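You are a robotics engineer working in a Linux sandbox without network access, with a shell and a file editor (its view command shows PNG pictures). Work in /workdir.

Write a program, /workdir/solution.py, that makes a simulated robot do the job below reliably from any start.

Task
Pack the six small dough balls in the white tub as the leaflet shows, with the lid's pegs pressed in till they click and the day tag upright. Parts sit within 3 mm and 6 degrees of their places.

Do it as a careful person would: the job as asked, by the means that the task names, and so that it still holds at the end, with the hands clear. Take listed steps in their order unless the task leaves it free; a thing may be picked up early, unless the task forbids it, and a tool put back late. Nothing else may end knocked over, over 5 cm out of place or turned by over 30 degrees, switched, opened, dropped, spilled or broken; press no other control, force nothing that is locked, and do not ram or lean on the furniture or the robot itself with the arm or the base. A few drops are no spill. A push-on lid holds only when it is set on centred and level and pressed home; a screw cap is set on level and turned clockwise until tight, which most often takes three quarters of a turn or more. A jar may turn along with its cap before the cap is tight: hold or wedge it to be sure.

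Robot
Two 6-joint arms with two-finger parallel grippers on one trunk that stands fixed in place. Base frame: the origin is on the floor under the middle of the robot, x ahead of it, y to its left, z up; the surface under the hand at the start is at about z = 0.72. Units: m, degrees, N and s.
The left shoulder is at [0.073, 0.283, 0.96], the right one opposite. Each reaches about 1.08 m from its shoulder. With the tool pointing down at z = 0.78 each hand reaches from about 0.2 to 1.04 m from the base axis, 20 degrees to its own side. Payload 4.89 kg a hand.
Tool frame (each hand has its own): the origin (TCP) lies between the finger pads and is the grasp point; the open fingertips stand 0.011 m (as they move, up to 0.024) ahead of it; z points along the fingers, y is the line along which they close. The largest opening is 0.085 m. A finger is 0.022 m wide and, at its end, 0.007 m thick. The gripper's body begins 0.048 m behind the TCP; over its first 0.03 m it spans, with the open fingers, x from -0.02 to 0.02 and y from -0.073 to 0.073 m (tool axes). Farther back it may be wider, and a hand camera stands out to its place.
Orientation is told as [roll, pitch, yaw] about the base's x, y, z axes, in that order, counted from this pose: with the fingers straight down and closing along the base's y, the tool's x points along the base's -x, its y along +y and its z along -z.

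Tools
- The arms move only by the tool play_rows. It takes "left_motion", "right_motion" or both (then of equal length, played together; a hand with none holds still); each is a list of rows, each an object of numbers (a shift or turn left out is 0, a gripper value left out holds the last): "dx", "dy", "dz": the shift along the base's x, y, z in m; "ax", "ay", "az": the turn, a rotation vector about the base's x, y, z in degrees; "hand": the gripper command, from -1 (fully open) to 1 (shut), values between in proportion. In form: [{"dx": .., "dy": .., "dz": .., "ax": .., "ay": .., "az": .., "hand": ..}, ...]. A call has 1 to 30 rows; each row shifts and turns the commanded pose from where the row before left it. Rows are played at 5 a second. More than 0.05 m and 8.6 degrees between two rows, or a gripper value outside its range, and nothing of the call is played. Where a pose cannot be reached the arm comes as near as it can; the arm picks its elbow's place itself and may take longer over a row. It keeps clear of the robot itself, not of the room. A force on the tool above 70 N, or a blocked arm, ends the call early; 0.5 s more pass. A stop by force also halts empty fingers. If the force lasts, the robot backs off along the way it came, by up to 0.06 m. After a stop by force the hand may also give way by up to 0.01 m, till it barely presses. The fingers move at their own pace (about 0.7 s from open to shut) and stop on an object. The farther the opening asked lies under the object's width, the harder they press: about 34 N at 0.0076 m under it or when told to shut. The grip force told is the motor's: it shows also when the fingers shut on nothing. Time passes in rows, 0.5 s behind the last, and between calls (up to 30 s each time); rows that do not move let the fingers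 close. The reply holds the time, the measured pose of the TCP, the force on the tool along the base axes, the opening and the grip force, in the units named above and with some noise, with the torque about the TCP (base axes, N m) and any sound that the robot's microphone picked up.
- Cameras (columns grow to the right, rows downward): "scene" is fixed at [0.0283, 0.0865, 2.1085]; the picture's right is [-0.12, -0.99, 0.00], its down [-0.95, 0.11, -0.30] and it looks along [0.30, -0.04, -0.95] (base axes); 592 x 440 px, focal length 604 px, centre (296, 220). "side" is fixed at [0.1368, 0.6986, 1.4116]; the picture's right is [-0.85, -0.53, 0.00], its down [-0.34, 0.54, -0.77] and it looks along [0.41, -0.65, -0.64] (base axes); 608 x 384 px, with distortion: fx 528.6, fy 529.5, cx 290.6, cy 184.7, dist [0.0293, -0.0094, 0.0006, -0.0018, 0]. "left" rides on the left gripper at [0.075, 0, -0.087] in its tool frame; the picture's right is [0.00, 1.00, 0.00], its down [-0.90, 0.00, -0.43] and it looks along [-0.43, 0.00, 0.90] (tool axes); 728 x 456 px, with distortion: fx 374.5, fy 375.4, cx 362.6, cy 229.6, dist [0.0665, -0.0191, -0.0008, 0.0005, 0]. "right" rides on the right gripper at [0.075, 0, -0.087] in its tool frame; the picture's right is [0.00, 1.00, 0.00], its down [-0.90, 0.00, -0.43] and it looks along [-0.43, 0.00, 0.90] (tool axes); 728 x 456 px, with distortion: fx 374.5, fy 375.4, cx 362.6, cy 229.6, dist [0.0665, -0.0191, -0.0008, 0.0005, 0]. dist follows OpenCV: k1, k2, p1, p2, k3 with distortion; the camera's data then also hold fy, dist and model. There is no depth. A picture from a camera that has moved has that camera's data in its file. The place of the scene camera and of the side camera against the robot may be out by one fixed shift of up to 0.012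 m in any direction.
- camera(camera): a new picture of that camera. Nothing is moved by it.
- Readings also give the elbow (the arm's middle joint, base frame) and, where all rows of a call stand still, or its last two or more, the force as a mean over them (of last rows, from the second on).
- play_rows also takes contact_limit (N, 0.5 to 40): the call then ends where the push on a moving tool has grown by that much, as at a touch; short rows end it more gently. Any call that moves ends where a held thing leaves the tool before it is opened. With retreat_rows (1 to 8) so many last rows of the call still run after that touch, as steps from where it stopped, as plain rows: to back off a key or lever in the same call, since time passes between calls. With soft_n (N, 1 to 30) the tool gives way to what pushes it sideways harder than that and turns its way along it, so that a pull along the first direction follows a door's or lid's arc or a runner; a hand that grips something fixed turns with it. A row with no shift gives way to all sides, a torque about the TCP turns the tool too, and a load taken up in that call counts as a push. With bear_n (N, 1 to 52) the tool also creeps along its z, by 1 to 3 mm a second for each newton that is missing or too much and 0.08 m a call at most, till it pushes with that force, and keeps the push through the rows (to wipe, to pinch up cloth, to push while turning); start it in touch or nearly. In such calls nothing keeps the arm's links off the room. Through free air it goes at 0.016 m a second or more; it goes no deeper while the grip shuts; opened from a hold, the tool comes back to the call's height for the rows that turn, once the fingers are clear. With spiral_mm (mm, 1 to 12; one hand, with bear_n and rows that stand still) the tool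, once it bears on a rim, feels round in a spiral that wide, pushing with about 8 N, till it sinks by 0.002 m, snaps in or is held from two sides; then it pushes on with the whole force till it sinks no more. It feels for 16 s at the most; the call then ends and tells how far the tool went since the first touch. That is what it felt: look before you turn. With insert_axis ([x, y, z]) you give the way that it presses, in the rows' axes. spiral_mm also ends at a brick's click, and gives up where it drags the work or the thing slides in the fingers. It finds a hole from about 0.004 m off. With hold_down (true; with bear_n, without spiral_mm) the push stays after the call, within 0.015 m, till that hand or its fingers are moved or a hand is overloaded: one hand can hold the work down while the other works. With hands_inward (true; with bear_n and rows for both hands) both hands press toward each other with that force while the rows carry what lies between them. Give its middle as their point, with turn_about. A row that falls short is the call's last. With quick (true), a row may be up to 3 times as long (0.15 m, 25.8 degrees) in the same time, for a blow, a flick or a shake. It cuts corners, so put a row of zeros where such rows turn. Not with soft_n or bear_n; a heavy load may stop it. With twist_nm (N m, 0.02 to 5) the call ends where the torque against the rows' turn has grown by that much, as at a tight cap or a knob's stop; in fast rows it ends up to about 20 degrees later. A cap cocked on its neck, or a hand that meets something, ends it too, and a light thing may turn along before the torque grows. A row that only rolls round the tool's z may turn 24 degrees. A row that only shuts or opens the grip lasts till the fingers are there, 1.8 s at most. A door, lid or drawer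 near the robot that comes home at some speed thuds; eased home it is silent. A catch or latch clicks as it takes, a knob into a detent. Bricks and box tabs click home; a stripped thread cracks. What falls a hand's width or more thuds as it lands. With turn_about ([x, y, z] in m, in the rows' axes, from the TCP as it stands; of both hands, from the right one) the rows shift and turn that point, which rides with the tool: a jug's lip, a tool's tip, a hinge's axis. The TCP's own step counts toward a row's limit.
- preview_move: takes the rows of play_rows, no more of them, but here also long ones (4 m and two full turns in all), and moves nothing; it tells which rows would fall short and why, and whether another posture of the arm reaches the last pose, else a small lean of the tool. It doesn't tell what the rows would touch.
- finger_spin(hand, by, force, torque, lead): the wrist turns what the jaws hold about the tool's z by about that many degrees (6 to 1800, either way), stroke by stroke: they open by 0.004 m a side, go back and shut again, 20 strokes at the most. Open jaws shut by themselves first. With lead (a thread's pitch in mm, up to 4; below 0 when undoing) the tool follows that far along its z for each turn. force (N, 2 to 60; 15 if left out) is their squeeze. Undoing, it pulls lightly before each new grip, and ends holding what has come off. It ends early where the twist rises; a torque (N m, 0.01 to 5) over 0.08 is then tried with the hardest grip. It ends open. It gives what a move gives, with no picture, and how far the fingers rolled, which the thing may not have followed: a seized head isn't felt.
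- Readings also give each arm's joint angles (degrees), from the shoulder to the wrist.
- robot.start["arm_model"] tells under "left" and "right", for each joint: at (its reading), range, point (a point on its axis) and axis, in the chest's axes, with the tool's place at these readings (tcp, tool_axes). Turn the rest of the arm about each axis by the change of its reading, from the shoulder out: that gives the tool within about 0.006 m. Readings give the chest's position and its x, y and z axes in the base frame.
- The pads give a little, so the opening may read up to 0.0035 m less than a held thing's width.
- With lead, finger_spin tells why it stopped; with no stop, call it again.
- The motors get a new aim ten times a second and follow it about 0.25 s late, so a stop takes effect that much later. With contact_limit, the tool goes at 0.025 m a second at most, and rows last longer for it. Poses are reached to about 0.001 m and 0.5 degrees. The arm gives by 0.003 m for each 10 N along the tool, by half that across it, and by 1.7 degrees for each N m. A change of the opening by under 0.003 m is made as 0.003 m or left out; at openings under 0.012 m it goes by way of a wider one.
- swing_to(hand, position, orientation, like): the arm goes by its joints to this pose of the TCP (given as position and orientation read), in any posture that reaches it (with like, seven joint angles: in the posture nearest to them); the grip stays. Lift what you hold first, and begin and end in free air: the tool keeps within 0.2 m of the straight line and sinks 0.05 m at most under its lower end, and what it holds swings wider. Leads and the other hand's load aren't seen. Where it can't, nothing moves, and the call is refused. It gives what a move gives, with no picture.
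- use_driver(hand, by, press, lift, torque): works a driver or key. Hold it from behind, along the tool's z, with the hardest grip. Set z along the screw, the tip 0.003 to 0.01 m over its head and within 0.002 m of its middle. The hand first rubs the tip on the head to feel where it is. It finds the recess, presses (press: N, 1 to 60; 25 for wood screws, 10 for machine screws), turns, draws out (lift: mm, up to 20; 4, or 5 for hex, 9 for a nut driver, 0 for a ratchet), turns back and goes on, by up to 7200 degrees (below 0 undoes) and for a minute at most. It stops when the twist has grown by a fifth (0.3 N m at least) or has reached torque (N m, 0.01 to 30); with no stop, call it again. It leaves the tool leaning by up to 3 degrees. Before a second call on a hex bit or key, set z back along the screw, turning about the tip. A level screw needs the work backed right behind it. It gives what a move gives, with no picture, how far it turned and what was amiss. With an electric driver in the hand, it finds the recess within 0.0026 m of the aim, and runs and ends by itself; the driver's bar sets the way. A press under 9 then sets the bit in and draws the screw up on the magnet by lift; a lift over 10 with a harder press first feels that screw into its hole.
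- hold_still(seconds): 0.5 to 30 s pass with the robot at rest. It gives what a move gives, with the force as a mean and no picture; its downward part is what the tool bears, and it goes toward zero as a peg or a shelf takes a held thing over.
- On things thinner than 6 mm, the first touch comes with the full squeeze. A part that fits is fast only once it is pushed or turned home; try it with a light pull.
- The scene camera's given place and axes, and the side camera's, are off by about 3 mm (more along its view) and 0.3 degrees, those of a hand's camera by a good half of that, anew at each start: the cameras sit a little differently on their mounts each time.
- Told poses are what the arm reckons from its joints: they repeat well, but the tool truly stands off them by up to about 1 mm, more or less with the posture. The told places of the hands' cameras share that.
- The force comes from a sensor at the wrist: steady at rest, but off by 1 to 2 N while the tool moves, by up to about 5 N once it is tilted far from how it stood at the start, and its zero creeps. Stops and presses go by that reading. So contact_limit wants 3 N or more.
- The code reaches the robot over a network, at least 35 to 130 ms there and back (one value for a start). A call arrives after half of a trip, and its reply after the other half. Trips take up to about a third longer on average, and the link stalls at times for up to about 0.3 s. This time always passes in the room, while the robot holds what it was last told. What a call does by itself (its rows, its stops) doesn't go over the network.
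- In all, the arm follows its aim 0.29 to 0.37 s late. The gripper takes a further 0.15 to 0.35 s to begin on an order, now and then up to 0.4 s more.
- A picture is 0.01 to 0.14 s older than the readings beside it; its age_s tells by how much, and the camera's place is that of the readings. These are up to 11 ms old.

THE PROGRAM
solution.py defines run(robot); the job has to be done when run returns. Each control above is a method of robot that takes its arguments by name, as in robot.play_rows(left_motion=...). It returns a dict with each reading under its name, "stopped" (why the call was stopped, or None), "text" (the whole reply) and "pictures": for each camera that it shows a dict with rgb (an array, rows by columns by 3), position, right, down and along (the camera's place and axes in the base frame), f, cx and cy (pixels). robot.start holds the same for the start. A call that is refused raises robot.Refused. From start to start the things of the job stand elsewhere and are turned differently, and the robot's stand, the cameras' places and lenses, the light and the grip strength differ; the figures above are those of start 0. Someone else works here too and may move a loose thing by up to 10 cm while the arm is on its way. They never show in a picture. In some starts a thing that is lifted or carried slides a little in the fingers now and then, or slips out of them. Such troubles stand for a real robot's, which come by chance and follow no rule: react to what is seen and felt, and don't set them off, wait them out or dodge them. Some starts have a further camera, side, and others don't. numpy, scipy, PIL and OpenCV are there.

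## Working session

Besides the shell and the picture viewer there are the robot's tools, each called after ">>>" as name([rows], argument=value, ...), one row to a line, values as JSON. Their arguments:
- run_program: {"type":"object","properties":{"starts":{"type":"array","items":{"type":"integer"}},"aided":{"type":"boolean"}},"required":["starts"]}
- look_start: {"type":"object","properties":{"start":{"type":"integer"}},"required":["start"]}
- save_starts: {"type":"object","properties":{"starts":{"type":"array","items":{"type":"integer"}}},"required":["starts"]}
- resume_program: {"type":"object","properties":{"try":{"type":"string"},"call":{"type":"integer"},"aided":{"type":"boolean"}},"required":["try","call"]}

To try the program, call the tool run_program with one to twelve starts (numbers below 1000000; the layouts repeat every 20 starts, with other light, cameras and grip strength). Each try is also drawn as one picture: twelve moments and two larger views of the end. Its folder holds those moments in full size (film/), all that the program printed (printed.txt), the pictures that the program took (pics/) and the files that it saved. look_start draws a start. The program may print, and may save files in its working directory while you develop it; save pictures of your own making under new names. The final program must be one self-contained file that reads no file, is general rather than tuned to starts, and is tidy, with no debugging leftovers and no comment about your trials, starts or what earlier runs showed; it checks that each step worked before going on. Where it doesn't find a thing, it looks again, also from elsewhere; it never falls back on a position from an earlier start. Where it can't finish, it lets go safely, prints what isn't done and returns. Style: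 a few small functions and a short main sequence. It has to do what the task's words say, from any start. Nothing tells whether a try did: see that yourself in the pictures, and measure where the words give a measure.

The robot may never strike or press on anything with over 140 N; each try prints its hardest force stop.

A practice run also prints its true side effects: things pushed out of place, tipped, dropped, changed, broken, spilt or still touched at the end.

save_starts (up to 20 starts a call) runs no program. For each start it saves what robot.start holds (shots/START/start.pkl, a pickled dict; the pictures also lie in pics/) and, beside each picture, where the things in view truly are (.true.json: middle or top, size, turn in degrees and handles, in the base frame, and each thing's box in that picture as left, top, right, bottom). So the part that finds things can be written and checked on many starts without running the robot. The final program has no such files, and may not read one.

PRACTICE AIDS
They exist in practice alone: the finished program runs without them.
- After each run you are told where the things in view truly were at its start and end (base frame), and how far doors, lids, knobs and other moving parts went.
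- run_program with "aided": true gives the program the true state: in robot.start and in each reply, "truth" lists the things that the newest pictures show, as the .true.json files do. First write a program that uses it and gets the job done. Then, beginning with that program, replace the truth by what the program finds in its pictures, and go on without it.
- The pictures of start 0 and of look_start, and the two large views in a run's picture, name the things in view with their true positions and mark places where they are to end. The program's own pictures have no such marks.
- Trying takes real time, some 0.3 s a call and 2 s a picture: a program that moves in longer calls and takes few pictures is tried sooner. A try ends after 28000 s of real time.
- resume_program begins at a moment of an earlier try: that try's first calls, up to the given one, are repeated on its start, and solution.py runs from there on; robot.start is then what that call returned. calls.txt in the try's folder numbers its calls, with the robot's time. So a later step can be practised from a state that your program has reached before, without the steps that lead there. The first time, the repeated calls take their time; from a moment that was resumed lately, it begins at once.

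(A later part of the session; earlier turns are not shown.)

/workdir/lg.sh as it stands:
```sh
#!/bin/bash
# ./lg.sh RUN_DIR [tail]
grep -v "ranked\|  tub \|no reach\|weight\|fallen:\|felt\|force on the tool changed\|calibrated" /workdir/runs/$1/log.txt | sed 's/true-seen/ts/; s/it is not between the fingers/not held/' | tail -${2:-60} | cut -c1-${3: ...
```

```bash
cd /workdir && sed -n 248,400p src/4_job.py
```

```text
        raise Failed("the tub is not where it was")


def calibrate_camera(job, arm):
    """Learn from the tub how a hand's camera sits, and its colour cast."""
    for _ in range(3):
        over = [pose(*job.tub[:2, 3], TABLE + height, yaw) @ pose(x, y) for height, yaw, x, y in
                [(190, 0, 0, 0), (150, -90, 0, 0), (130, 0, 20, 50), (130, 0, 20, -50), (150, 90, 0, 0)]]
        if not (views := job.views([over, over[:4], over[:1] + over[2:4]], [arm])):
            return
        fix, T = calibrate(views, TUB, job.tub)
        log("calibrated", arm.side, six(fix, 2), six(T, 2), white_gains(views, T), [round(match(view, TUB, T), 2) for view in views])  #D
        if min(match(view, TUB, T) for view in views) > 0.2:
            arm.fix, arm.gains, job.tub = fix, arm.gains * white_gains(views, T), T
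            return
        find_tub(job, job.tub[:2, 3])


def survey(job, wanted, spot):
    """Note the parts that stand round a spot, and a wanted one that has fallen there."""
    views = look_over(job, spot)
    if not views:
        return
    log(" SURVEY", wanted.shape.name, np.round(spot))  #D
    job.loose = [(part, T) for part, T in job.loose if norm(T[:2, 3] - spot) > 170]
    for part in (TUB_LID, LONG_DIVIDER, SHORT_DIVIDER, DOUGH_BALL, LOCKING_PEG, DAY_TAG):
        job.prepare(views, part.shape)
        missing = sum(p is part for p, _ in job.todo) - sum(p is part for p, _ in job.loose)
        rec("upright", views, as_seen(part), part.rest, missing, spot) if missing > 0 else None  #D
        for value, T in upright_ones(views, as_seen(part), part.rest, missing + 2) if missing > 0 else ():
            if value > 0.5 and norm(T[:2, 3] - spot) < 230 and all(apart(T, P) > 25 for p, P in job.loose if p is part):
                job.loose.append((part, T))
                if apart(T, job.tub) > 110:
                    job.fixtures += [put(T, solid) for solid in part.holder]
    job.loose.sort(key=lambda known: norm(known[1][:2, 3] - spot))
    job.prepare(views, wanted.shape)
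    places = [job.tub @ place for part, place in job.todo if part is wanted]
    if len(places) > sum(part is wanted for part, _ in job.loose):
        for view in views:
            view.hide(LEAFLET[1:], job.tub)
        rec("fallen", views, wanted.shape, spot, places)  #D
        found = fallen_ones(views, wanted.shape, spot, 190, places)
        job.loose[:0] = [(wanted, T) for value, T in found[:1] if value > 0.35]
    job.loose = [(part, T) for part, T in job.loose if apart(T, job.tub) < WORK_AREA]


def close_views(job, shape, T):
    """Two pictures of a part from near by, if possible with nothing in the way."""
    point, heights = middle(shape, T), job.heights()
    height = max(130 + 0.5 * bounds(shape)[1][0], TABLE + 200 - point[2])
    along = wrap(yaw_of(T), 180) if shape.period else 0
    options = [[viewpoint(point, height, wrap(along + turn), 22, height * aside, lean) for aside in asides]
               for lean in (0, 20, 40) for turn in (0, 180, 90, -90) for asides in ((0.4, -0.4), (0.7, 0), (0, -0.7))]
    options = [poses for poses in options
               if abs(yaw_of(poses[0])) < 130 and all(clearance(heights, P, 12) > 5 for P in poses)]
    if tilt_of(T) > 10:
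        points = put(T, scatter(shape, 50))
        options.sort(key=lambda poses: -min(round(3 * in_sight(heights, (P @ job.arm.mount)[:3, 3], points).mean())
                                            for P in poses))
    return job.views(options, opening=12)


def inspect(job, part, T):
    """The part's pose from two close pictures, if it is about at T."""
    shape = as_seen(part, T)
    if not (views := close_views(job, shape, T)):
        return None
    if apart(T, job.tub) < 150 and part is not TUB_LID:
        track_tub(job, views)
    job.prepare(views, shape)
    rec("inspect", views, shape, T)  #D
    shifted = fit(views, shape, T, (X, Y, Z), 16)
    free = settle(views, shape, shifted, 6)
    level = fit(views, shape, raised(shifted, T[2, 3] - shifted[2, 3]), reach=6)
    value, best = score(views, shape, level), level
    if tilt_of(T) > 1 or value < max(score(views, shape, free) - 0.12, 0.5):
        value, best = [*fallen_ones(views, part.shape, middle(shape, T)[:2], 30, [free, level]), (0, T)][0]
    if part is DOUGH_BALL and job.ball_fell:
        best = ball_side_up(views, best)
    log("  inspect", shape.name, six(best), "level" if best is level else "FREE", round(value, 2), truth(shape, best))  #D
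    return best if value > 0.35 else None


def find(job, part):
    """The pose of a part of this kind that isn't yet known to be in its place."""
    spots = places_to_look(job, as_seen(part), part.rest)
    while True:
        if known := [number for number, (p, _) in enumerate(job.loose) if p is part]:
            guess = job.loose.pop(known[0])[1]
            if (T := inspect(job, part, guess)) is not None:
                return T
        elif (spot := next(spots, None)) is not None:
            survey(job, part, spot)
        else:
            raise Failed(f"no {part.shape.name} is to be seen")


# ---------------------------------------------------------------- planning a grip

def clearance(heights, hand, opening, width=None):
    """How far the gripper stays above what is on the table, at an opening and as it closes to a width."""
    sinking = fingertip(width or opening) - fingertip(opening)
    return above(heights, put(hand @ pose(z=-sinking), gripper_points(round(opening)))).min()


def hands_clash(a, a_opening, b, b_opening):
    gaps, _ = KDTree(gripper_points(round(a_opening))).query(
        put(inv(a) @ b, gripper_points(round(b_opening))), distance_upper_bound=3)
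    return gaps.min() < 3


def handovers(job, part, held, grip, giver):
    """Ways to pass a part to the other hand, the easiest first: the part's pose, the giver's, and the new grip."""
    taker, ways, heights = job.arms[giver is job.arms[0]], [], job.heights()
    for new, twin in itertools.product([new for new in part.grips if tilt_of(new.hand) < 1], twins(part.shape, 30)):
        a, b = inv(held @ twin), new.hand
        if hands_clash(a, grip.loose, b, new.wide + 4):
            continue
        side = (a[:3, 2] - b[:3, 2]) * giver.sign
        between = pose()
        between[:3, :3] = Rotation.align_vectors([(0, 1, 0), (0, 0, 1)], [side, a[:3, 2] + b[:3, 2] + 0.01],
                                                 [np.inf, 1])[0].as_matrix()
        for yaw, spin in itertools.product((0, -30, 30), range(0, 360, 45)):
            T = pose(max(job.tub[0, 3] - 60, 470), 0, TABLE + 160, yaw, spin) @ between @ pose(*-bounds(part.shape)[0])
            strain = giver.strain(T @ a) + taker.strain(T @ b) + new.risk + abs(yaw) / 2
            if strain < 300 and min(clearance(heights, T @ hand, 85) for hand in (a, b)) > 15:
                ways.append((strain, T, T @ a, new))
    return [way[1:] for way in sorted(ways, key=lambda way: way[0])]


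def seat_for(job, part, place, grip, heights):
    """The strain at the part's place, and that place, turned so that it suits the working arm and this grip."""
    def strain(seat):
        hand = job.tub @ seat @ grip.hand
        return job.arm.strain(hand) + 500 * (part is not DOUGH_BALL and clearance(heights, hand, grip.loose) < 0)

    return min(((strain(place @ twin), place @ twin) for twin in twins(part.shape)), key=lambda s: s[0])


def ball_grips(T, yaw):
    """Grips from above round a ball that lies on its crown; the narrow ones fit a cell of a tub at this yaw."""
    for turn, slack in itertools.product(range(0, 360, 15), (12, -1)):
        hand = inv(T) @ pose(*middle(BALL, T) + (0, 0, 16), yaw + turn)
        width = np.ptp(BALL.solids[0] @ hand[:3, 1])
        yield Grip(hand, width - 7, width + slack, round(width) - 7, width + 2, 0, 5 * (64 - width - slack))


def ways_to_take(job, part, T, heights):
    """The grips that there is room for, each with the pose in which it counts the part to be, and its risk."""
    if part is DOUGH_BALL and tilt_of(T) > 90:
        ways = [(grip, T, 0) for grip in ball_grips(T, yaw_of(job.tub))]
    elif part is DOUGH_BALL:  # it need not be taken level
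        ways = [(part.grips[0], pose(*middle(BALL, T), yaw, lean) @ pose(0, 0, -17, -45), 3 * lean)
```

```bash
cd /workdir && ./lg.sh 024_start17 400 130 | head -120
```

```text
STEP long divider 67.6
 SURVEY long divider [ 496. -259.]
 SURVEY long divider [ 496. -115.]
 SURVEY long divider [480   0]
  inspect long divider [384.6 -30.7 726 -81.7 0 0] level 0.59 | ts [-11.6  71.7   0. ] tilt 0
  options right 30 12[0 0 38 0 0 0] 17[-15 0 38 0 0 0]
  last look [0 0 0 0 0 0] 0.74 0.73 | ts [-11.6  71.7   0. ] tilt 0
  gripped 0 3.9 38.3 [0.3 0.2 0.4]
    depth [ 0.4 -0.4  8.1] False
  inspect long divider [544.2 112.8 759.7 -89.9 19.3 -0.1] FREE 0.94 | ts [-1.2 -0.1 -0.7] tilt 19
  options right 37 31[8 0 37 0 20 0] 31[0 0 38 0 0 0]
  last look [0 0.3 0 0 0 0] 0.32 1.0 | ts [-0.9 -0.1 -0.7] tilt 19
  gripped 0 3.9 38.6 [0.3 0.  0.8]
    depth [-0.5 -0.8  0. ] False
  inspect long divider [543.6 38.5 724 -89.2 0 0] level 0.9 | ts [-0.6 -0.5  0. ] tilt 0
  SITS? [-0.5 -0.1  0. ] 0.2
STEP short divider 223.9
 SURVEY short divider [ 742. -106.]
 SURVEY short divider [738. -72.]
 SURVEY short divider [480   0]
 SURVEY short divider [660   0]
 SURVEY short divider [300   0]
  inspect short divider [302.8 30.3 726 -81.8 0 0] level 0.88 | ts [-0.8 -0.3  0. ] tilt 0
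  options right 24 14[-20 0 38 0 0 0] 14[20 0 38 0 0 0]
  last look [0 -0.1 0 0 0 0] 0.37 0.97 | ts [-0.9 -0.3  0. ] tilt 0
  gripped 0 3.9 38.3 [0.7 0.7 1.1]
    depth [-0.8 -0.2  0.1] False
  inspect short divider [543 1.4 724 0.3 0 0] level 0.94 | ts [0.  0.6 0. ] tilt 0
  SITS? [-0.9 -0.7  0. ] 0.2
STEP short divider 334.5
  inspect short divider [338.6 35.5 726 -81.7 0 0] level 0.93 | ts [-0.6  0.5  0. ] tilt 0
  options right 26 15[-20 0 38 0 0 0] 15[20 0 38 0 0 0]
  last look [0 0.1 0 0 0 0] 0.36 0.97 | ts [-0.5  0.5  0. ] tilt 0
  gripped 0 3.9 38.5 [0.2 0.2 0.8]
    depth [-1.2  0.3 -0.2] False
  inspect short divider [542.6 74.4 724 0 0 0] level 0.96 | ts [-0.6  0.6  0. ] tilt 0
  SITS? [-0.3  0.1  0. ] 0.5
STEP dough ball 386.3
 SURVEY dough ball [325. 349.]
  inspect dough ball [319.8 348.1 724 0 0 0] level 0.98 | ts [ 0.2 -0.1  0. ] tilt 0
  options left 72 4[0 0 33 45 0 0] 6[0 0 33 45 0 0]
  last look [0.1 -0.3 0 0 0 0] 0.88 1.0 | ts [0.1 0.1 0. ] tilt 0
  gripped 45 45.1 3.7 [ 0.8 -0.1  2.3]
PRACTICE DROP dough ball 11 [72 36 106 45 0 0]
FAILED not held [579 -33 826 -44 0 0] 437.3 | since grasp 9.4 s 529 mm
 SURVEY dough ball [579. -33.]
  side up 0 724.6
  inspect dough ball [466.5 284 724 0 0 0] level 0.96 | ts [ 0.5 -0.   0. ] tilt 0
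  options left 72 1[0 0 33 45 0 0] 3[0 0 33 45 0 0]
  last look [0.2 -0.1 0 0 0 0] 0.97 1.0 | ts [0.3 0.1 0. ] tilt 0
  gripped 45 45.6 2.3 [ 0.5 -0.6  2.7]
    depth [-0.5 -0.1 -0.4] False
  side up 0 724.5
  inspect dough ball [579.8 -33.2 724 -89.3 0 0] level 0.91 | ts [0.2 0.2 0. ] tilt 0
  SITS? [-0.1 -0.1  0. ] 0.0
STEP dough ball 512.4
  side up 0 724.5
  inspect dough ball [393.2 316.2 724 0 0 0] level 0.98 | ts [ 0.8 -0.2  0. ] tilt 0
  options left 72 1[0 0 33 45 0 0] 2[0 0 33 45 0 0]
  last look [0 -0.2 0 0 0 0] 0.97 1.0 | ts [ 0.9 -0.   0. ] tilt 0
  gripped 45 45.1 4.4 [0.4 0.1 3. ]
PRACTICE DROP dough ball 0 [-152 -106 105 73 0 0]
FAILED not held [434 188 825 -16 0 0] 545.5 | since grasp 7.4 s 202 mm
 SURVEY dough ball [434. 188.]
  side up 0 724.3
  inspect dough ball [498.6 357.3 724 0 0 0] level 0.91 | ts [ 0.4 -0.3  0. ] tilt 0
  options left 72 1[0 0 33 45 0 0] 2[0 0 33 45 0 0]
  last look [0 -0.2 0 0 0 0] 0.94 1.0 | ts [ 0.3 -0.1  0. ] tilt 0
  gripped 45 45.6 2.9 [ 0.6 -0.4  3.6]
    depth [-0.1 -0.   0. ] False
  side up 0 724.2
  inspect dough ball [506.3 -34.8 724 -89.3 0 0] level 0.93 | ts [-0.3 -0.2  0. ] tilt 0
  SITS? [0.7 0.2 0. ] 0.0
STEP dough ball 620.7
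  side up 0 724.6
  inspect dough ball [425.3 389.4 724 0 0 0] level 0.95 | ts [ 0.7 -0.4  0. ] tilt 0
  options left 72 2[0 0 33 45 0 0] 3[0 0 33 45 0 0]
  last look [-0.1 -0.1 0 0 0 0] 0.95 1.0 | ts [ 0.7 -0.3  0. ] tilt 0
  gripped 45 46.5 3.5 [ 0.5 -0.7  3.7]
PRACTICE DROP dough ball 5 [-64 9 106 56 0 0]
FAILED not held [551 102 826 -34 0 0] 655.7 | since grasp 8.4 s 382 mm
 SURVEY dough ball [551. 102.]
  side up 0 727.3
  inspect dough ball [496 41.3 761.3 0.4 0 180] FREE 0.97 | ts [ 0.  -0.3 -3.3] tilt 180
  SITS? [-3.5 -9.3  3.3] 180.0
    coax 8.7 0.2 [ 0.5 -0.1  1.7]
    coax 4.1 2.5 [ 1.3 -0.8  2.7]
  side up 0 727.2
  inspect dough ball [504.7 37.7 761.2 -89.6 0 180] FREE 0.88 | ts [ 0.3  0.3 -3.2] tilt 180
  SITS? [ 0.1 -0.5  3.2] 180.0
  options left 4 197[0 0 1 -45 0 180] 203[0 0 1 -135 0 -180]
  last look [-0.9 0.2 0 0 0 0] 0.92 1.0 | ts [ 0.7 -0.4 -3.2] tilt 180
  gripped 45 45.6 2.6 [1.1 0.1 3.7]
    ! left  ["left hand out of reach, approached as far as the arm can: row 18 (row 18: the arm can't take that po"] [482.7 17.8 8
FAILED the left arm was stopped on its way [483 18 879 -2 0 -86] 749.3 | since grasp 9.6 s 126 mm
 SURVEY dough ball [483.  18.]
  side up 5 728.6
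  inspect dough ball [490.6 242.6 762.2 0 -5 -180] FREE 1.0 | ts [-0.1  0.4 -0.3] tilt 0
  options left 48 101[1 0 1 -1 -5 -180] 102[1 0 1 14 -5 179]
  last look [-0.5 -0.2 0 0 0 0] 0.96 1.0 | ts [ 0.4  0.6 -0.3] tilt 0
  gripped 45 45.1 4.7 [ 0.2 -0.3  4.6]
    ! right row 6 (left hand): the arm was blocked (forearm on somethin [] [441.7 -489.8 1013.1 0.5 8.3 18.5] [0.2 1.3 0.9] 12.0
FAILED the right arm was stopped on its way [482 14 899 -2 -6 -89] 823.6 | since grasp 21.1 s 306 mm
    ! left  ["left hand out of reach, approached as far as the arm can: row 1 (row 1: the arm can't take that pose"] [481.8 15.4 8
 SURVEY dough ball [482.  14.]
  side up 4 728.7
  inspect dough ball [495.8 237.6 762.4 -16.5 -4 -178.9] FREE 0.99 | ts [ 1.   0.4 -0.5] tilt 0
  options left 48 101[1 0 1 -17 -4 -180] 101[1 0 1 -2 -4 179]
  last look [-0.4 0 0 0 0 0] 0.93 1.0 | ts [ 1.4  0.4 -0.5] tilt 0
  gripped 45 46.5 2.8 [ 0.5 -0.7  3.5]
    ! left row 2 (left hand): the arm was blocked (forearm on somethin [] [482.1 15.8 880.3 -3.6 -52 -87] [ 1.8 -2.8  1.5] 45.9
FAILED the left arm was stopped on its way [482 16 880 -4 -52 -87] 918.8 | since grasp 11.1 s 293 mm
 SURVEY dough ball [482.  16.]
  side up 180 728.5
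  inspect dough ball [497 237.6 760.7 -16.3 0 180] FREE 0.98 | ts [0.  0.4 1.3] tilt 0
  options left 48 101[0 0 1 -2 0 180] 101[0 0 1 -17 0 180]
  last look [-0.1 -0.1 0 0 0 0] 0.98 1.0 | ts [-0.1  0.6  1.3] tilt 0
  gripped 45 44.5 5.9 [-0.2 -0.9  4. ]
    ! left row 29 (left hand): the arm was blocked (forearm on somethi [] [482.9 16.1 883.7 2.2 31.5 -87.8] [ 1.1 -2.9  1.8] 44.0
FAILED the left arm was stopped on its way [483 16 884 2 32 -88] 988.7 | since grasp 12.0 s 294 mm
```

```bash
cd /workdir && sed -n 400,415p src/4_job.py; grep -n -A14 "PRACTICE DROP" runs/024_start17/log.txt | cut -c1-220 | head -70; ls runs/024_start17/pics | head -80 | tr '\n' ' '
```

```text
        ways = [(part.grips[0], pose(*middle(BALL, T), yaw, lean) @ pose(0, 0, -17, -45), 3 * lean)
                for yaw in range(0, 360, 15) for lean in (0, 7, 15)]
    else:
        if not part.shape.period:
            T = T @ pose(yaw=np.degrees(np.arctan2(-T[2, 0], T[2, 1]))) if tilt_of(T) > 10 else pose(*T[:3, 3])
        ways = [(grip, T @ twin, 0) for grip in part.grips + part.pickups for twin in twins(part.shape, 15)]
    return ((grip, P, risk + grip.risk) for grip, P, risk in ways
            if tilt_of(P @ grip.hand) < 50 and clearance(heights, P @ grip.hand, grip.wide, grip.width) > -0.8)


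def is_final(part, grip):
    """Whether the part can be put in its place with this grip."""
    return any(grip is final for final in part.grips)


def with_margin(heights):
116:PRACTICE DROP dough ball 11 [72 36 106 45 0 0]
117-FAILED it is not between the fingers [579 -33 826 -44 0 0] 437.3 | since grasp 9.4 s 529 mm
118-  ranked tub 0.94[542 39 720 -89 0 0] 0.28[542 22 720 -89 0 0]
119-  tub [-0.33 -0.36 -0.01] 0.94
120- SURVEY dough ball [579. -33.]
121-  side up 0 724.6
122-  inspect dough ball [466.5 284 724 0 0 0] level 0.96 | true-seen [ 0.5 -0.   0. ] tilt 0
123-  options left 72 1[0 0 33 45 0 0] 3[0 0 33 45 0 0]
124-  tub [0.54 0.19 0.03] 0.96
125-  last look [0.2 -0.1 0 0 0 0] 0.97 1.0 | true-seen [0.3 0.1 0. ] tilt 0
126-    felt [467.1 284 757.6 0.3 0.3 -0.2] [0.4 0.1 1.3] [ 0.3 -0.6  0.7]
127-  gripped 45 45.6 2.3 [ 0.5 -0.6  2.7]
128-    weight 1.1 dough ball
129-    felt [580.1 -33.9 757.3 -44.5 -0.1 0.4] [-0.5 -0.1  0.1] [ 1.2 -0.6  1.9]
130-    depth [-0.5 -0.1 -0.4] False
--
144:PRACTICE DROP dough ball 0 [-152 -106 105 73 0 0]
145-FAILED it is not between the fingers [434 188 825 -16 0 0] 545.5 | since grasp 7.4 s 202 mm
146-  ranked tub 0.92[542 38 720 -89 0 0]
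147-  tub [-0.34 -0.35 -0.01] 0.92
148- SURVEY dough ball [434. 188.]
149-  side up 0 724.3
150-  inspect dough ball [498.6 357.3 724 0 0 0] level 0.91 | true-seen [ 0.4 -0.3  0. ] tilt 0
151-  options left 72 1[0 0 33 45 0 0] 2[0 0 33 45 0 0]
152-  tub [0.46 0.07 0.02] 0.95
153-  last look [0 -0.2 0 0 0 0] 0.94 1.0 | true-seen [ 0.3 -0.1  0. ] tilt 0
154-    felt [499.5 357 756.5 14.9 0.3 0.4] [ 0.8 -0.1  0.2] [ 1.1 -0.5  1.5]
155-  gripped 45 45.6 2.9 [ 0.6 -0.4  3.6]
156-    weight -0.3 dough ball
157-    felt [506.2 -34.7 757.4 -44.3 -0.3 0.1] [-0.1 -0.   0.5] [0.8 0.1 1.1]
158-    depth [-0.1 -0.   0. ] False
--
172:PRACTICE DROP dough ball 5 [-64 9 106 56 0 0]
173-FAILED it is not between the fingers [551 102 826 -34 0 0] 655.7 | since grasp 8.4 s 382 mm
174-  ranked tub 0.93[542 38 720 -89 0 0] 0.26[542 22 720 -89 0 0]
175-  tub [-0.23 -0.03  0.01] 0.93
176- SURVEY dough ball [551. 102.]
177-  ranked dough ball 0.88[496 41 724 0 0 0] 0.81[493 244 724 0 0 0]
178-  tub [ 0.1   0.31 -0.03] 0.89
179-  fallen:
180-  ranked dough ball 0.97[496 41 727 0 0 0] 0.34[479 44 763 83 -13 123] 0.33[493 39 766 -9 0 180] 0.27[504 42 771 -8 39 175]
181-  side up 0 727.3
182-  inspect dough ball [496 41.3 761.3 0.4 0 180] FREE 0.97 | true-seen [ 0.  -0.3 -3.3] tilt 180
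183-  SITS? [-3.5 -9.3  3.3] 180.0
184-  tub [-0.21 -0.29  0.03] 0.98
185-    ! left row 18 (left hand): the force on the tool changed by as muc [] [505.4 37.6 775.5 45.7 0.1 0.4] [ 0.5 -0.1  1.4] 52.4
186-    felt [505.4 37.6 775.5 45.7 0.1 0.4] [ 0.3 -0.5  3.7] [ 0.5 -0.1  1.4]
--
327:PRACTICE DROP dough ball 6 [-64 -57 105 57 0 -1]
328-FAILED it is not between the fingers [484 101 825 -32 0 0] 1223.9 | since grasp 8.6 s 405 mm
329-  ranked tub 0.94[542 38 720 -89 0 0]
330-  tub [-0.19 -0.12 -0.03] 0.94
331- SURVEY dough ball [484. 101.]
332-  ranked dough ball 0.88[439 224 724 0 0 0] 0.81[453 321 724 0 0 0] 0.78[505 38 724 0 0 0]
333-  tub [ 0.29  0.27 -0.06] 0.91
334-  fallen:
335-  ranked dough ball 0.91[504 37 759 -16 -2 -176] 0.33[514 40 740 -68 -4 56]
336-  side up 176 727.1
337-  inspect dough ball [504.1 36.6 759 -15.9 -2.4 -176.5] FREE 0.91 | true-seen [-0.   0.6 -1. ] tilt 180
338-  SITS? [ 0.4 -0.4  1. ] 175.7
339-  options left 4 197[1 -1 1 29 0 176] 203[1 -1 1 -61 -4 -180]
340-  last look [-0.1 -0.1 0 0 0 0] 0.97 1.0 | true-seen [ 0.1  0.6 -1. ] tilt 180
341-    felt [504.8 37.5 758.4 -44.1 -0.1 0] [-0.1  0.1  1.1] [0.  0.1 1.5]
000_left.json 000_left.png 000_right.json 000_right.png 000_scene.json 000_scene.png 000_side.json 000_side.png 006_scene.json 006_scene.png 010_right.json 010_right.png 012_right.json 012_right.png 014_right.json 014_right.png 021_left.json 021_left.png 024_left.json 024_left.png 026_left.json 026_left.png 028_left.json 028_left.png 031_left.json 031_left.png 038_right.json 038_right.png 040_right.json 040_right.png 043_right.json 043_right.png 045_right.json 045_right.png 047_right.json 047_right.png 052_scene.json 052_scene.png 055_right.json 055_right.png 058_right.json 058_right.png 060_right.json 060_right.png 064_right.json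 064_right.png 066_right.json 066_right.png 069_right.json 069_right.png 073_right.json 073_right.png 075_right.json 075_right.png 077_right.json 077_right.png 082_right.json 082_right.png 085_right.json 085_right.png 091_right.json 091_right.png 093_right.json 093_right.png 1002_right.json 1002_right.png 1004_left.json 1004_left.png 1012_left.json 1012_left.png 1014_left.json 1014_left.png 1016_left.json 1016_left.png 1019_left.json 1019_left.png 1021_left.json 1021_left.png 1023_left.json 1023_left.png 
```

```bash
cd /workdir && ./lg.sh 024_start18 400 130 | sed -n '/STEP dough/,$p' | head -90; cat dev/off.py
```

```text
STEP dough ball 252.5
 SURVEY dough ball [711. 192.]
  inspect dough ball [708.5 198 724 0 0 0] level 0.94 | ts [ 0.5 -0.   0. ] tilt 0
  options left 72 2[0 0 33 45 0 0] 2[0 0 33 45 0 0]
  last look [-0.1 0.1 0 0 0 0] 0.95 1.0 | ts [ 0.6 -0.2  0. ] tilt 0
  gripped 45 46.4 4.3 [0.2 0.4 2.6]
PRACTICE DROP dough ball 3 [-60 36 105 56 0 0]
FAILED not held [708 -32 825 -34 0 0] 302.2 | since grasp 8.0 s 299 mm
 SURVEY dough ball [708. -32.]
  side up 174 721.6
  inspect dough ball [778.5 87.1 720.4 -1.8 -6 0.3] FREE 1.0 | ts [ 0.2 -0.  -0.3] tilt 180
NOROOM [779 87 720 -2 -6 0]
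  side up 0 724.4
  inspect dough ball [670.7 127.8 724 0 0 0] level 0.99 | ts [0.3 0.2 0. ] tilt 0
  options left 72 1[0 0 33 45 0 0] 2[0 0 33 45 0 0]
  last look [-0.5 -0.1 0 0 0 0] 0.99 1.0 | ts [0.7 0.2 0. ] tilt 0
  gripped 45 46.4 4.5 [0.6 0.9 2.2]
    depth [0.5 0.3 0. ] False
  side up 0 724.5
  inspect dough ball [709.4 -164 724 -90.1 0 0] level 0.86 | ts [0.6 0.  0. ] tilt 0
  SITS? [0.2 1.2 0. ] 0.0
STEP dough ball 385.8
  side up 0 724.1
  inspect dough ball [600.1 165.5 724 0 0 0] level 0.96 | ts [-0.1 -0.5  0. ] tilt 0
  options left 72 1[0 0 33 45 0 0] 2[0 0 33 45 0 0]
  last look [0 -0.1 0 0 0 0] 0.92 1.0 | ts [-0.  -0.4  0. ] tilt 0
    ! left row 3 (left hand): the held thing left the tool; the comman [] [600.1 165.2 756.9 -14.5 0.3 0.3] [1.2 0.4 0.1] 54.8
  gripped 45 45.6 3.8 [0.6 0.6 2.8]
PRACTICE DROP dough ball 1 [-92 -55 106 60 0 0]
FAILED not held [617 0 826 -30 0 0] 419.6 | since grasp 7.7 s 235 mm
 SURVEY dough ball [617.   0.]
  side up 8 726.1
  inspect dough ball [606.1 124.2 761 0 -0.4 171.7] FREE 1.0 | ts [ 0.8  0.3 -0.2] tilt 14
  options left 48 103[0 2 1 15 -3 -172] 103[0 2 1 30 -4 -173]
  last look [-0.6 -0.3 0 0 0 0] 0.91 1.0 | ts [ 1.4  0.4 -0.2] tilt 14
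  gripped 44 45.2 3.9 [0.4 0.3 2.2]
  in hand 2.4 [-0.1 -0.  -0.3] 4.6 0.81 | true in hand [0.9 0.3 0.1] tilt 97
    ! right  ["right hand out of reach, approached as far as the arm can: row 2 (row 2: the arm can't take that pos"] [610.1 -70.6
FAILED the right arm was stopped on its way [611 17 881 -1 -22 -86] 485.8 | since grasp 20.2 s 183 mm
 SURVEY dough ball [611.  17.]
  side up 180 722.3
  inspect dough ball [776.5 87 721 75.6 0 0] FREE 1.0 | ts [ 0.5 -0.  -1. ] tilt 180
NOROOM [776 87 721 76 0 0]
  side up 0 724.5
  inspect dough ball [529.5 203.5 724 0 0 0] level 0.94 | ts [ 0.5 -0.5  0. ] tilt 0
  options left 72 1[0 0 33 45 0 0] 2[0 0 33 45 0 0]
  last look [0.1 0.3 0 0 0 0] 0.93 1.0 | ts [ 0.3 -0.8  0. ] tilt 0
  gripped 45 46.8 3.5 [ 0.8 -0.4  2.4]
    ! left row 4 (left hand): the held thing left the tool; the comman [] [529.8 203.4 777.7 -14.7 -0.2 0] [ 0.5  0.5 -0.2] 45.2
FAILED not held [530 203 778 -15 0 0] 561.7 | since grasp 1.8 s 20 mm
 SURVEY dough ball [530. 203.]
  side up 0 724.2
  inspect dough ball [529.4 203.8 724 0 0 0] level 0.9 | ts [0.6 0.2 0. ] tilt 0
  options left 72 1[0 0 33 45 0 0] 2[0 0 33 45 0 0]
  last look [-0.1 -0.1 0 0 0 0] 0.95 1.0 | ts [0.7 0.2 0. ] tilt 0
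  gripped 45 46.0 4.5 [0.  0.2 3.5]
    depth [ 0.3 -0.5  0.1] False
  side up 0 724.6
  inspect dough ball [635.4 -164.1 724 -90.1 0 0] level 0.93 | ts [0.6 0.1 0. ] tilt 0
  SITS? [0.5 1.  0. ] 0.0
STEP dough ball 641.5
  side up 0 724.2
  inspect dough ball [567.7 274 724 0 0 0] level 0.92 | ts [ 0.3 -0.   0. ] tilt 0
  options left 72 2[0 0 33 45 0 0] 3[0 0 33 45 0 0]
  last look [-0.3 -0.1 0 0 0 0] 0.88 1.0 | ts [0.6 0.1 0. ] tilt 0
  gripped 42 42.8 6.0 [ 0.7 -0.2  1. ]
PRACTICE DROP dough ball 2 [-183 -35 105 68 0 0]
FAILED not held [638 91 825 -22 0 0] 678.6 | since grasp 7.9 s 265 mm
 SURVEY dough ball [638.  91.]
  side up 172 726.1
  inspect dough ball [606.3 124.4 759.1 19.3 2.9 172.8] FREE 0.99 | ts [0.8 0.8 1.8] tilt 13
  options left 48 103[-1 2 1 35 -2 -172] 103[-1 2 1 49 -4 -173]
  last look [-0.1 -0.1 0 0 0 0] 0.99 1.0 | ts [0.9 0.9 1.8] tilt 13
    ! left row 3 (left hand): the held thing left the tool; the comman [] [605.7 122 758 -15.4 -0.5 -0.1] [0.6 0.5 0.3] 49.6
  gripped 44 45.6 3.9 [0.4 0.3 1.2]
  in hand 2.7 [-0.4 -0.   1. ] 3.8 0.9 | true in hand [0.  0.8 1.6] tilt 97
    ! right  ["right hand out of reach, approached as far as the arm can: row 2 (row 2: the arm can't take that pos"] [610.5 -70.6
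FAILED the right arm was stopped on its way [611 16 882 -1 -18 -86] 745.6 | since grasp 19.1 s 188 mm
 SURVEY dough ball [611.  16.]
  side up 0 722.2
  inspect dough ball [776.2 87.1 724 0 0 0] level 0.89 | ts [ 0.8 -0.1 -4. ] tilt 180
NOROOM [776 87 724 0 0 0]
  side up 0 723.1
  inspect dough ball [587.1 227.3 724 0 0 0] level 0.68 | ts [-0.1 -0.3  0. ] tilt 0
  options left 35 2[0 0 33 45 0 0] 2[0 0 33 45 0 0]
  last look [-0.4 -1 0 0 0 0] 0.47 1.0 | ts [0.3 0.6 0. ] tilt 0
  gripped 45 45.6 1.3 [0.8 0.8 1.4]
    depth [ 0.1  0.3 -0.1] False
  side up 0 723.0
  inspect dough ball [708.6 -92 724 -90.1 0 0] level 0.76 | ts [0.4 0.  0. ] tilt 0
import glob,json,pickle,sys,os,zlib,warnings
warnings.simplefilter("ignore")
SRC=os.environ.get("SRC","/workdir/src")
for f in sorted(glob.glob(SRC+'/[1-4]_*.py')): exec("\n".join(l for l in open(f).read().split("\n") if not l.endswith("#D")))
np.set_printoptions(suppress=True,precision=2,linewidth=200,legacy="1.25")
SH={s.name:s for s in (TUB,LONG,SHORT,BALL,LID,PEG,TAG)}
def six(T,n=1): return "["+" ".join(f"{a:g}" for a in numbers(T).round(n)+0.0)+"]"
def pic(f):
    p=json.load(open(f[:-4]+'.json')); p['rgb']=cv2.imread(f)[:,:,::-1]; return p
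def records(run,kinds=None):
    files=[f for f in sorted(glob.glob(f'/workdir/runs/{run}/pics/*_*.png'),key=lambda f:int(os.path.basename(f).split('_')[0])) if ('left' in f or 'right' in f) and not os.path.basename(f).startswith('000')]
    def fat(a):
        if isinstance(a,list): return [fat(b) for b in a]
        if isinstance(a,tuple) and len(a) and isinstance(a[0],str) and a[0]=='view':
            d=a[1]; f=files[d['meta']['n']-1]
            v=View(pic(f),np.eye(4),d['meta']['gains']); assert abs(v.told-d['told']).max()<.2,(f,)
            v.__dict__.update({k:x for k,x in d.items() if k not in('blind','heights','own')}); v.file=f
            v.blind=np.frombuffer(zlib.decompress(d['blind']),np.uint8).reshape(v.rgb.shape[:2]).copy()
            v.own=np.frombuffer(zlib.decompress(d['own']),np.uint8).reshape(v.rgb.shape[:2]).copy() if 'own' in d else v.blind
            v.heights=None if d['heights'] is None else np.frombuffer(zlib.decompress(d['heights']),np.float32).reshape(1300,1800)
            return v
        if isinstance(a,tuple) and len(a) and isinstance(a[0],str) and a[0]=='shape': return SH[a[1]] if a[2]==SH[a[1]].sunk else SH[a[1]]._replace(sunk=a[2])
        return a
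    with open(f'/workdir/runs/{run}/rec.pkl','rb') as fh:
        while True:
            try: kind,args=pickle.load(fh)
            except EOFError: return
            if kinds is None or kind in kinds: yield kind,fat(args)
def true_of(views,shape,T):
    c=middle(shape,T); key={"tub":"dough tub"}.get(shape.name,shape.name)
    ts=[t for v in views for t in v.meta['truth'] if key in t['name']]
    return min(ts,key=lambda t:norm(np.array(t['centre'])*1000-c)) if ts else None
def err(views,shape,T):
    t=true_of(views,shape,T)
    return None if t is None else np.array(t['centre'])*1000-middle(shape,T)
def draw(v,items,sc=1.0,crop=None,label='',flip=True):
    im=cv2.resize(v.rgb[:,:,::-1],None,fx=sc,fy=sc,interpolation=cv2.INTER_CUBIC)
    cs,_=cv2.findContours(cv2.resize(v.blind,None,fx=sc,fy=sc),cv2.RETR_LIST,cv2.CHAIN_APPROX_SIMPLE); cv2.drawContours(im,cs,-1,(255,0,255),1)
    allp=[]
    for k,(sh,T) in enumerate(items):
        P,n,shown=outline(v,sh,T); uv=(v.project(put(T,P[shown]))+.5)*sc; allp.append(uv)
        for u in uv: cv2.circle(im,tuple(u.astype(int)),1,[(0,0,255),(0,255,0),(0,255,255),(255,255,0)][k%4],-1)
    if crop:
        c=np.vstack(allp); c=(c.min(0)+c.max(0))/2 if len(c) else np.array(im.shape[1::-1])/2
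        x,y=np.clip(c-np.array(crop)/2,0,np.maximum(np.array(im.shape[1::-1])-crop,0)).astype(int); im=im[y:y+crop[1],x:x+crop[0]]
    if flip and v.rgb.shape[1]==728: im=im[::-1,::-1]
    im=np.ascontiguousarray(im); cv2.putText(im,label,(4,14),0,.5,(0,0,0),3); cv2.putText(im,label,(4,14),0,.5,(0,255,255),1); return im
def tile(ims,W=1800,out='/workdir/pics/a.png'):
    rows=[[]]
    for i in ims:
        if sum(j.shape[1] for j in rows[-1])+i.shape[1]>W: rows.append([])
        rows[-1].append(i)
    o=[]
    for r in rows:
        h=max(i.shape[0] for i in r); R=np.hstack([np.pad(i,((0,h-i.shape[0]),(0,0),(0,0))) for i in r]); o.append(np.pad(R,((0,3),(0,W-R.shape[1]),(0,0))))
    cv2.imwrite(out,np.vstack(o))
```

```bash
cd /workdir && cp -r src dev/src_v5 && cat src/1_shapes.py && diff dev/src_v4/4_job.py src/4_job.py | grep -n "^<" | cut -c1-170 | head -120
```

```text
"""Pack the dough tub as its leaflet shows: dividers, balls, lid, pegs, day tag.

Lengths are in mm and angles in degrees; a pose is a 4 x 4 matrix in the base frame.
A hand's frame has its origin at the TCP, the fingers along -z, closing along y, and
the camera on its -x side. A part's frame has its origin under its middle, x along it.
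"""
import functools
import itertools
from collections import namedtuple

import cv2
import numpy as np
from scipy.ndimage import map_coordinates
from scipy.optimize import least_squares
from scipy.spatial import KDTree
from scipy.spatial.transform import Rotation

TABLE = 720.0
WORK_AREA = 510  # things farther from the tub belong to other jobs
ROUNDS = 14  # how often a part is seen to before giving up
X, Y, Z, YAW, PITCH, ROLL = range(6)
inv = np.linalg.inv
norm = np.linalg.norm


class Failed(Exception):
    """A step could not be done."""


# ---------------------------------------------------------------- geometry

def pose(x=0, y=0, z=0, yaw=0, pitch=0, roll=0):
    T = np.eye(4)
    T[:3, :3] = Rotation.from_euler("xyz", [roll, pitch, yaw], degrees=True).as_matrix()
    T[:3, 3] = x, y, z
    return T


def numbers(T):
    """x, y, z, yaw, pitch and roll of a pose."""
    return np.r_[T[:3, 3], Rotation.from_matrix(T[:3, :3]).as_euler("xyz", degrees=True)[::-1]]


def turn_of(T):
    return Rotation.from_matrix(T[:3, :3]).as_rotvec(degrees=True)


def yaw_of(T):
    return np.degrees(np.arctan2(T[1, 0], T[0, 0]))


def tilt_of(T):
    return np.degrees(np.arccos(np.clip(T[2, 2], -1, 1)))


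def put(T, points):
    return points @ T[:3, :3].T + T[:3, 3]


def raised(T, by):
    return pose(z=by) @ T


def apart(A, B):
    """Level distance between two poses."""
    return norm(A[:2, 3] - B[:2, 3])


def wrap(angle, period=360):
    return (angle + period / 2) % period - period / 2


def above(heights, points):
    """How far points are above a map of heights, which has a cell a mm, for x from 0 and y from -900."""
    x, y = np.moveaxis(np.clip(points[..., :2].round() + (0, 900), 0, np.array(heights.shape) - 1).astype(int), -1, 0)
    return points[..., 2] - heights[x, y]


def in_sight(heights, eye, points):
    """Which points are not hidden from the eye by anything on a map of heights."""
    rays = eye - points
    rays = points[:, None] + np.arange(1.5, 56, 1.5)[:, None] * (rays / rays[:, 2:])[:, None]
    return (above(heights, rays) > 0).all(1)


def box(x, y, z, bevel=0):
    """Corner points of a box; each side is a (from, to) pair or a half width."""
    sides = [s if isinstance(s, tuple) else (-s, s) for s in (x, y, z)]
    corners = np.array(list(itertools.product(*[(a + bevel, b - bevel) for a, b in sides])), float)
    ways = np.array([w for w in itertools.product((-1, 0, 1), repeat=3) if any(w)])
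    return np.unique((corners[:, None] + bevel * ways / norm(ways, axis=1)[:, None]).reshape(-1, 3), axis=0)


def rings(*radius_height, x=0):
    """Points of a body that is round about an upright axis."""
    a = np.linspace(0, 2 * np.pi, 36, endpoint=False)
    return np.vstack([np.c_[x + r * np.cos(a), r * np.sin(a), np.full(36, z)] for r, z in radius_height])


# ---------------------------------------------------------------- the parts

# weights: the mix of red, green and blue in which the part stands out from what is round it.
# hue: its middle and spread. pale: whether glare takes the colour away.
Colour = namedtuple("Colour", "weights hue saturation pale")
WHITE = Colour((1 / 3, 1 / 3, 1 / 3), (0, 180), (0, 70), True)
CREAM = Colour((1, 0, -0.3), (23, 12), (30, 175), True)
BLUE = Colour((-1, 0, 1), (108, 14), (95, 255), False)
RED = Colour((1, -1, 0), (0, 9), (120, 255), False)
YELLOW = Colour((0, 1, -1), (26, 7), (120, 255), False)

# solids and holes: convex sets of points. period: the turn after which it looks the same.
# marks: points (notches, print) that lack its colour and so tell which way is up.
# sunk: the height up to which a socket hides it.
Shape = namedtuple("Shape", "name colour solids holes period marks sunk", defaults=((), 180, None, -1))
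POCKET_Y, HOLE_X = -88.3, 124
POCKET = box(23.4, (POCKET_Y - 5.6, POCKET_Y + 5.6), (25, 25))
TUB = Shape("tub", WHITE, [box(111, 76, (52, 52)), box(136, 16, (52, 52)), POCKET],
            [rings((4.5, 52), x=x) for x in (-HOLE_X, HOLE_X)], 360)
LONG = Shape("long divider", BLUE, [box(x, 2, z, 0.5) for x, z in [
    (106.5, (0, 17)), (33.2, (0, 34)), ((38.8, 106.5), (0, 34)), ((-106.5, -38.8), (0, 34))]],
    marks=np.array([(x, 0, z) for x in (-36, 36) for z in range(22, 33, 2)]))
SHORT = Shape("short divider", BLUE, [box(x, 2, z, 0.5) for x, z in [
    (71.5, (17, 34)), ((2.6, 71.5), (0, 34)), ((-71.5, -2.6), (0, 34))]],
    marks=np.array([(0, 0, z) for z in range(2, 13, 2)]))
BALL = Shape("dough ball", CREAM, [rings((10, 0), (19, 3.3), (22, 6), (24.3, 9.3), (25.6, 12.7), (26, 16), (25.6, 19.5),
                                         (24.3, 23), (22, 26), (17, 30), (10, 32.8), (0, 34))], period=0)
LID = Shape("lid", BLUE, [box(111, 76, (7, 11), 1), box(136, 16, (7, 11)), box(35, 8, (11, 32), 1),
                          box(106, 71, (0, 7), 1)])
PEG = Shape("peg", RED, [rings((9, 16), (9, 30.5), (8, 31.5)), rings((3, 0), (4.2, 2), (4.2, 16))], period=0)
TAG = Shape("day tag", YELLOW, [box(20, 2, (0, 46), 0.7)],
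            marks=np.array([(x, 0, z) for x in range(-15, 16, 2) for z in range(28, 37, 2)]))


def bounds(shape):
    """The middle and the size of the box round a part."""
    points = np.vstack(shape.solids)
    return (points.min(0) + points.max(0)) / 2, np.ptp(points, axis=0)


def middle(shape, T):
    return put(T, bounds(shape)[0])


def scatter(shape, count):
    """So many points in each solid of a part."""
    random = np.random.default_rng(0)
    corners = [solid[random.integers(len(solid), size=(2, count))] for solid in shape.solids]
    return np.vstack([a + (b - a) * random.random((count, 1)) for a, b in corners])


def on_its_face(shape, T):
    """The pose, tipped about the part's middle onto the face that is nearest to being down."""
    up, centre, turn = T[2, :3], pose(*bounds(shape)[0]), pose()
    share = abs(up) if shape.period else np.r_[[norm(up[:2])] * 2, abs(up[2])]
    turn[:3, :3] = Rotation.align_vectors(up, up * (share == share.max()))[0].as_matrix()
    return T @ centre @ turn @ inv(centre)


def fingertip(gap):
    """How far the fingertips stand ahead of the TCP at an opening."""
    return 24.4 - 13.4 * (gap / 85) ** 3


def gripper(gap):
    """The fingers and their links as convex solids in the hand's frame."""
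    tip, h = -fingertip(gap), gap / 2
    solids = [box(11, (h, h + 7), (tip, tip + 38)), box(8, (h, h + 13), (tip + 6, tip + 38)),
              np.vstack([box(15, (h, h + 14), (tip + 39, tip + 39)),
                         box(12, (h + 32, h + 32), (tip + 44, tip + 44)), box(20, (6, 73), (60, 70))])]
    return solids + [s * (1, -1, 1) for s in solids]


@functools.cache
def gripper_points(gap):
    """Points along the edges of the fingers, the gripper's body and its camera."""
    solids = gripper(gap) + [box(40, 40, (80, 250)), box((-100, -40), 22, (75, 110))]
    return np.vstack([np.linspace(a, b, int(norm(a - b) / 3) + 2) for solid in solids
                      for a, b in itertools.combinations(solid, 2) if (a != b).sum() < 3 or len(solid) > 8])


2:< DOUGH_BALL = Part(BALL, 4, -1, [], [pose(z=55), pose(z=-0.5)], 4, (), 1, 12,
6:< # What the fingers have to keep clear of: floor, pocket, walls, lugs, ribs and the leaflet's slope behind the tub.
7:< ROUND_THE_TUB = [box(111, 76, (4, 4)), POCKET,
13:<                      box((30, 42), (64, 72), (34, 34)), box((99, 107), 6, (34, 34)))],
14:<                  *[box(230, (100 + 0.7 * z, 300), (z, z)) for z in range(10, 250, 10)]]
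18:<     """Fit a part that may lie any way."""
22:<     return right_way_up(views, shape, T)
36:< def fallen_ones(views, shape, spot, guesses):
37:<     """Scores and poses of what looks like the part lying any way near a spot, the best first."""
42:<     return ranked(views, shape, [settle(views, shape, T, 9) for T in likely_poses(views, shape, spot, 10) + guesses])
51:<         job.loose[:0] = [(wanted, T) for value, T in fallen_ones(views, wanted.shape, spot, places)[:1] if value > 0.35]
56:< def inspect(job, part, T):
57:<     """The part's pose from two close pictures, if it is about at T."""
58:<     shape, point, heights = as_seen(part, T), middle(part.shape, T), job.heights()
64:<     views = job.views([poses for poses in options if abs(yaw_of(poses[0])) < 130
65:<                        and all(clearance(heights, P, 12) > 5 for P in poses)], opening=12)
66:<     if not views:
82:<     values = [score(views, shape, P) for P in (level, free)]
83:<     T = level if tilt_of(T) < 1 and values[0] > values[1] - 0.12 else free
84:<     log("  inspect", shape.name, six(T), "level" if T is level else "FREE", round(difference(shape, level, free), 1), np.round(values, 2), truth(shape, T))  #D
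85:<     return T if max(values) > 0.35 else None
95:< def handovers(job, part, held, giver):
96:<     """Ways to pass a part to the other hand, the easiest first: strain, the part's pose, the giver's, the grip."""
97:<     taker, ways = job.arms[giver is job.arms[0]], []
98:<     centre, size = bounds(part.shape)
99:<     for grip, twin in itertools.product([grip for grip in part.grips if tilt_of(grip.hand) < 1], twins(part.shape)):
100:<         a, b = inv(held @ twin), grip.hand
101:<         tips, cameras = (norm((a - b) @ point) for point in ((0, 0, -24, 1), (-75, 0, 87, 1)))
102:<         if tips > min(44, 0.33 * size.max()) and cameras > 90 and -0.75 < a[:3, 2] @ b[:3, 2] < 0.55:
103:<             up, side = (way / norm(way) for way in (a[:3, 2] + b[:3, 2], (a[:3, 2] - b[:3, 2]) * giver.sign))
104:<             between = pose()
105:<             between[:3, :3] = np.cross(side, up), side, up
106:<             for yaw in (0, -30, 30):
107:<                 T = pose(max(job.tub[0, 3] - 60, 470), 0, TABLE + 150, yaw) @ between @ pose(*-centre)
108:<                 ways.append((giver.strain(T @ a) + taker.strain(T @ b) + grip.risk + abs(yaw) / 2, T, T @ a, grip))
109:<     return sorted(ways, key=lambda way: way[0])
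135:< def ways_to_count(job, part, T):
136:<     """The poses in which a part at T may be taken to be, each with its risk. A ball need not be taken level."""
137:<     shape = part.shape
138:<     if shape is BALL:
139:<         return [(pose(*middle(BALL, T), yaw) @ pose(yaw=45, pitch=lean) @ pose(0, 0, -17, -45), 3 * abs(lean))
156:<     if not shape.period:
157:<         T = T @ pose(yaw=np.degrees(np.arctan2(-T[2, 0], T[2, 1]))) if tilt_of(T) > 10 else pose(*T[:3, 3])
158:<     return [(T @ twin, 0) for twin in twins(shape, 15)]
176:<     """Choose an arm and a grip. Returns the grip, the part's pose as it counts it, and the hand's later yaw."""
180:<     roomy = cv2.dilate(heights, np.ones((9, 9), np.uint8))
181:<     for arm in job.arms_for(T):
186:<         for grip, (P, risk) in itertools.product(part.grips + part.pickups, ways_to_count(job, part, T)):
190:<             if tilt_of(hand) > 50 or clearance(heights, hand, grip.wide, grip.width) < -0.8:
191:<                 continue
192:<             if any(grip is g for g in part.grips):
193:<                 strain, seat = seat_for(job, part, place, grip, heights)
194:<                 then = job.tub @ seat @ grip.hand
195:<             else:
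196:<                 strain, _, then, _ = [*handovers(job, part, inv(grip.hand), arm), (500, None, hand, None)][0]
197:<             strain += arm.strain(hand) + risk + grip.risk + 30 * (clearance(roomy, hand, grip.wide, grip.width) < -0.8)
198:<             options.append((strain, grip, P, [hand @ pose(z=50), hand, then]))
205:<         for strain, grip, P, poses in sorted(options, key=lambda option: option[0])[:40]:
206:<             if strain < 500 and arm.reaches(poses):
207:<                 return grip, P, yaw_of(poses[2])
208:<     raise NoRoom
239:<     part, _, held, origin = giver.load
240:<     for _, T, hand, grip in handovers(job, part, held, giver)[:8]:
258:<     turn = min(norm(turn_of(inv(place @ twin) @ T)) for twin in twins(part.shape)) if part.shape.period else abs(wrap(tilt_of(T), 180))
259:<     log("  SITS?", (put(inv(place), middle(part.shape, T)) - bounds(part.shape)[0]).round(1), round(turn, 1)) if off < 20 else None  #D
260:<     return off < 2.6 and turn < 6
281:<     """Move a part from its pose T to its place. Returns the pose in which it is then seen, if it is."""
282:<     if part is DOUGH_BALL and apart(T, job.tub @ place) < 35 and middle(BALL, T)[2] < TABLE + 38:
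292:<     else:
293:<         grip, T, yaw = plan(job, part, T, place)
294:<         check_tub(job, yaw)
295:<         pick(job, part, T, grip)
296:<         if not any(grip is g for g in part.grips):
297:<             hand_over(job)
298:<         if put_in(job, place):
299:<             return job.tub @ place
300:<     return inspect(job, part, job.tub @ place)
309:<     """After a mishap: empty the hands, and see afresh where the tub and the part are."""
313:<     find_tub(job, job.tub[:2, 3])
320:<     T = find(job, part)
321:<     for _ in range(9):
326:<             if (T := bring(job, part, T, place)) is None:
327:<                 raise Failed("it is not in its place")
328:<         except NoRoom:
329:<             log("NOROOM", six(T, 0))  #D
330:<             job.loose.append((part, T))
331:<             T = find(job, part)
336:<     job.ball_fell = False
```

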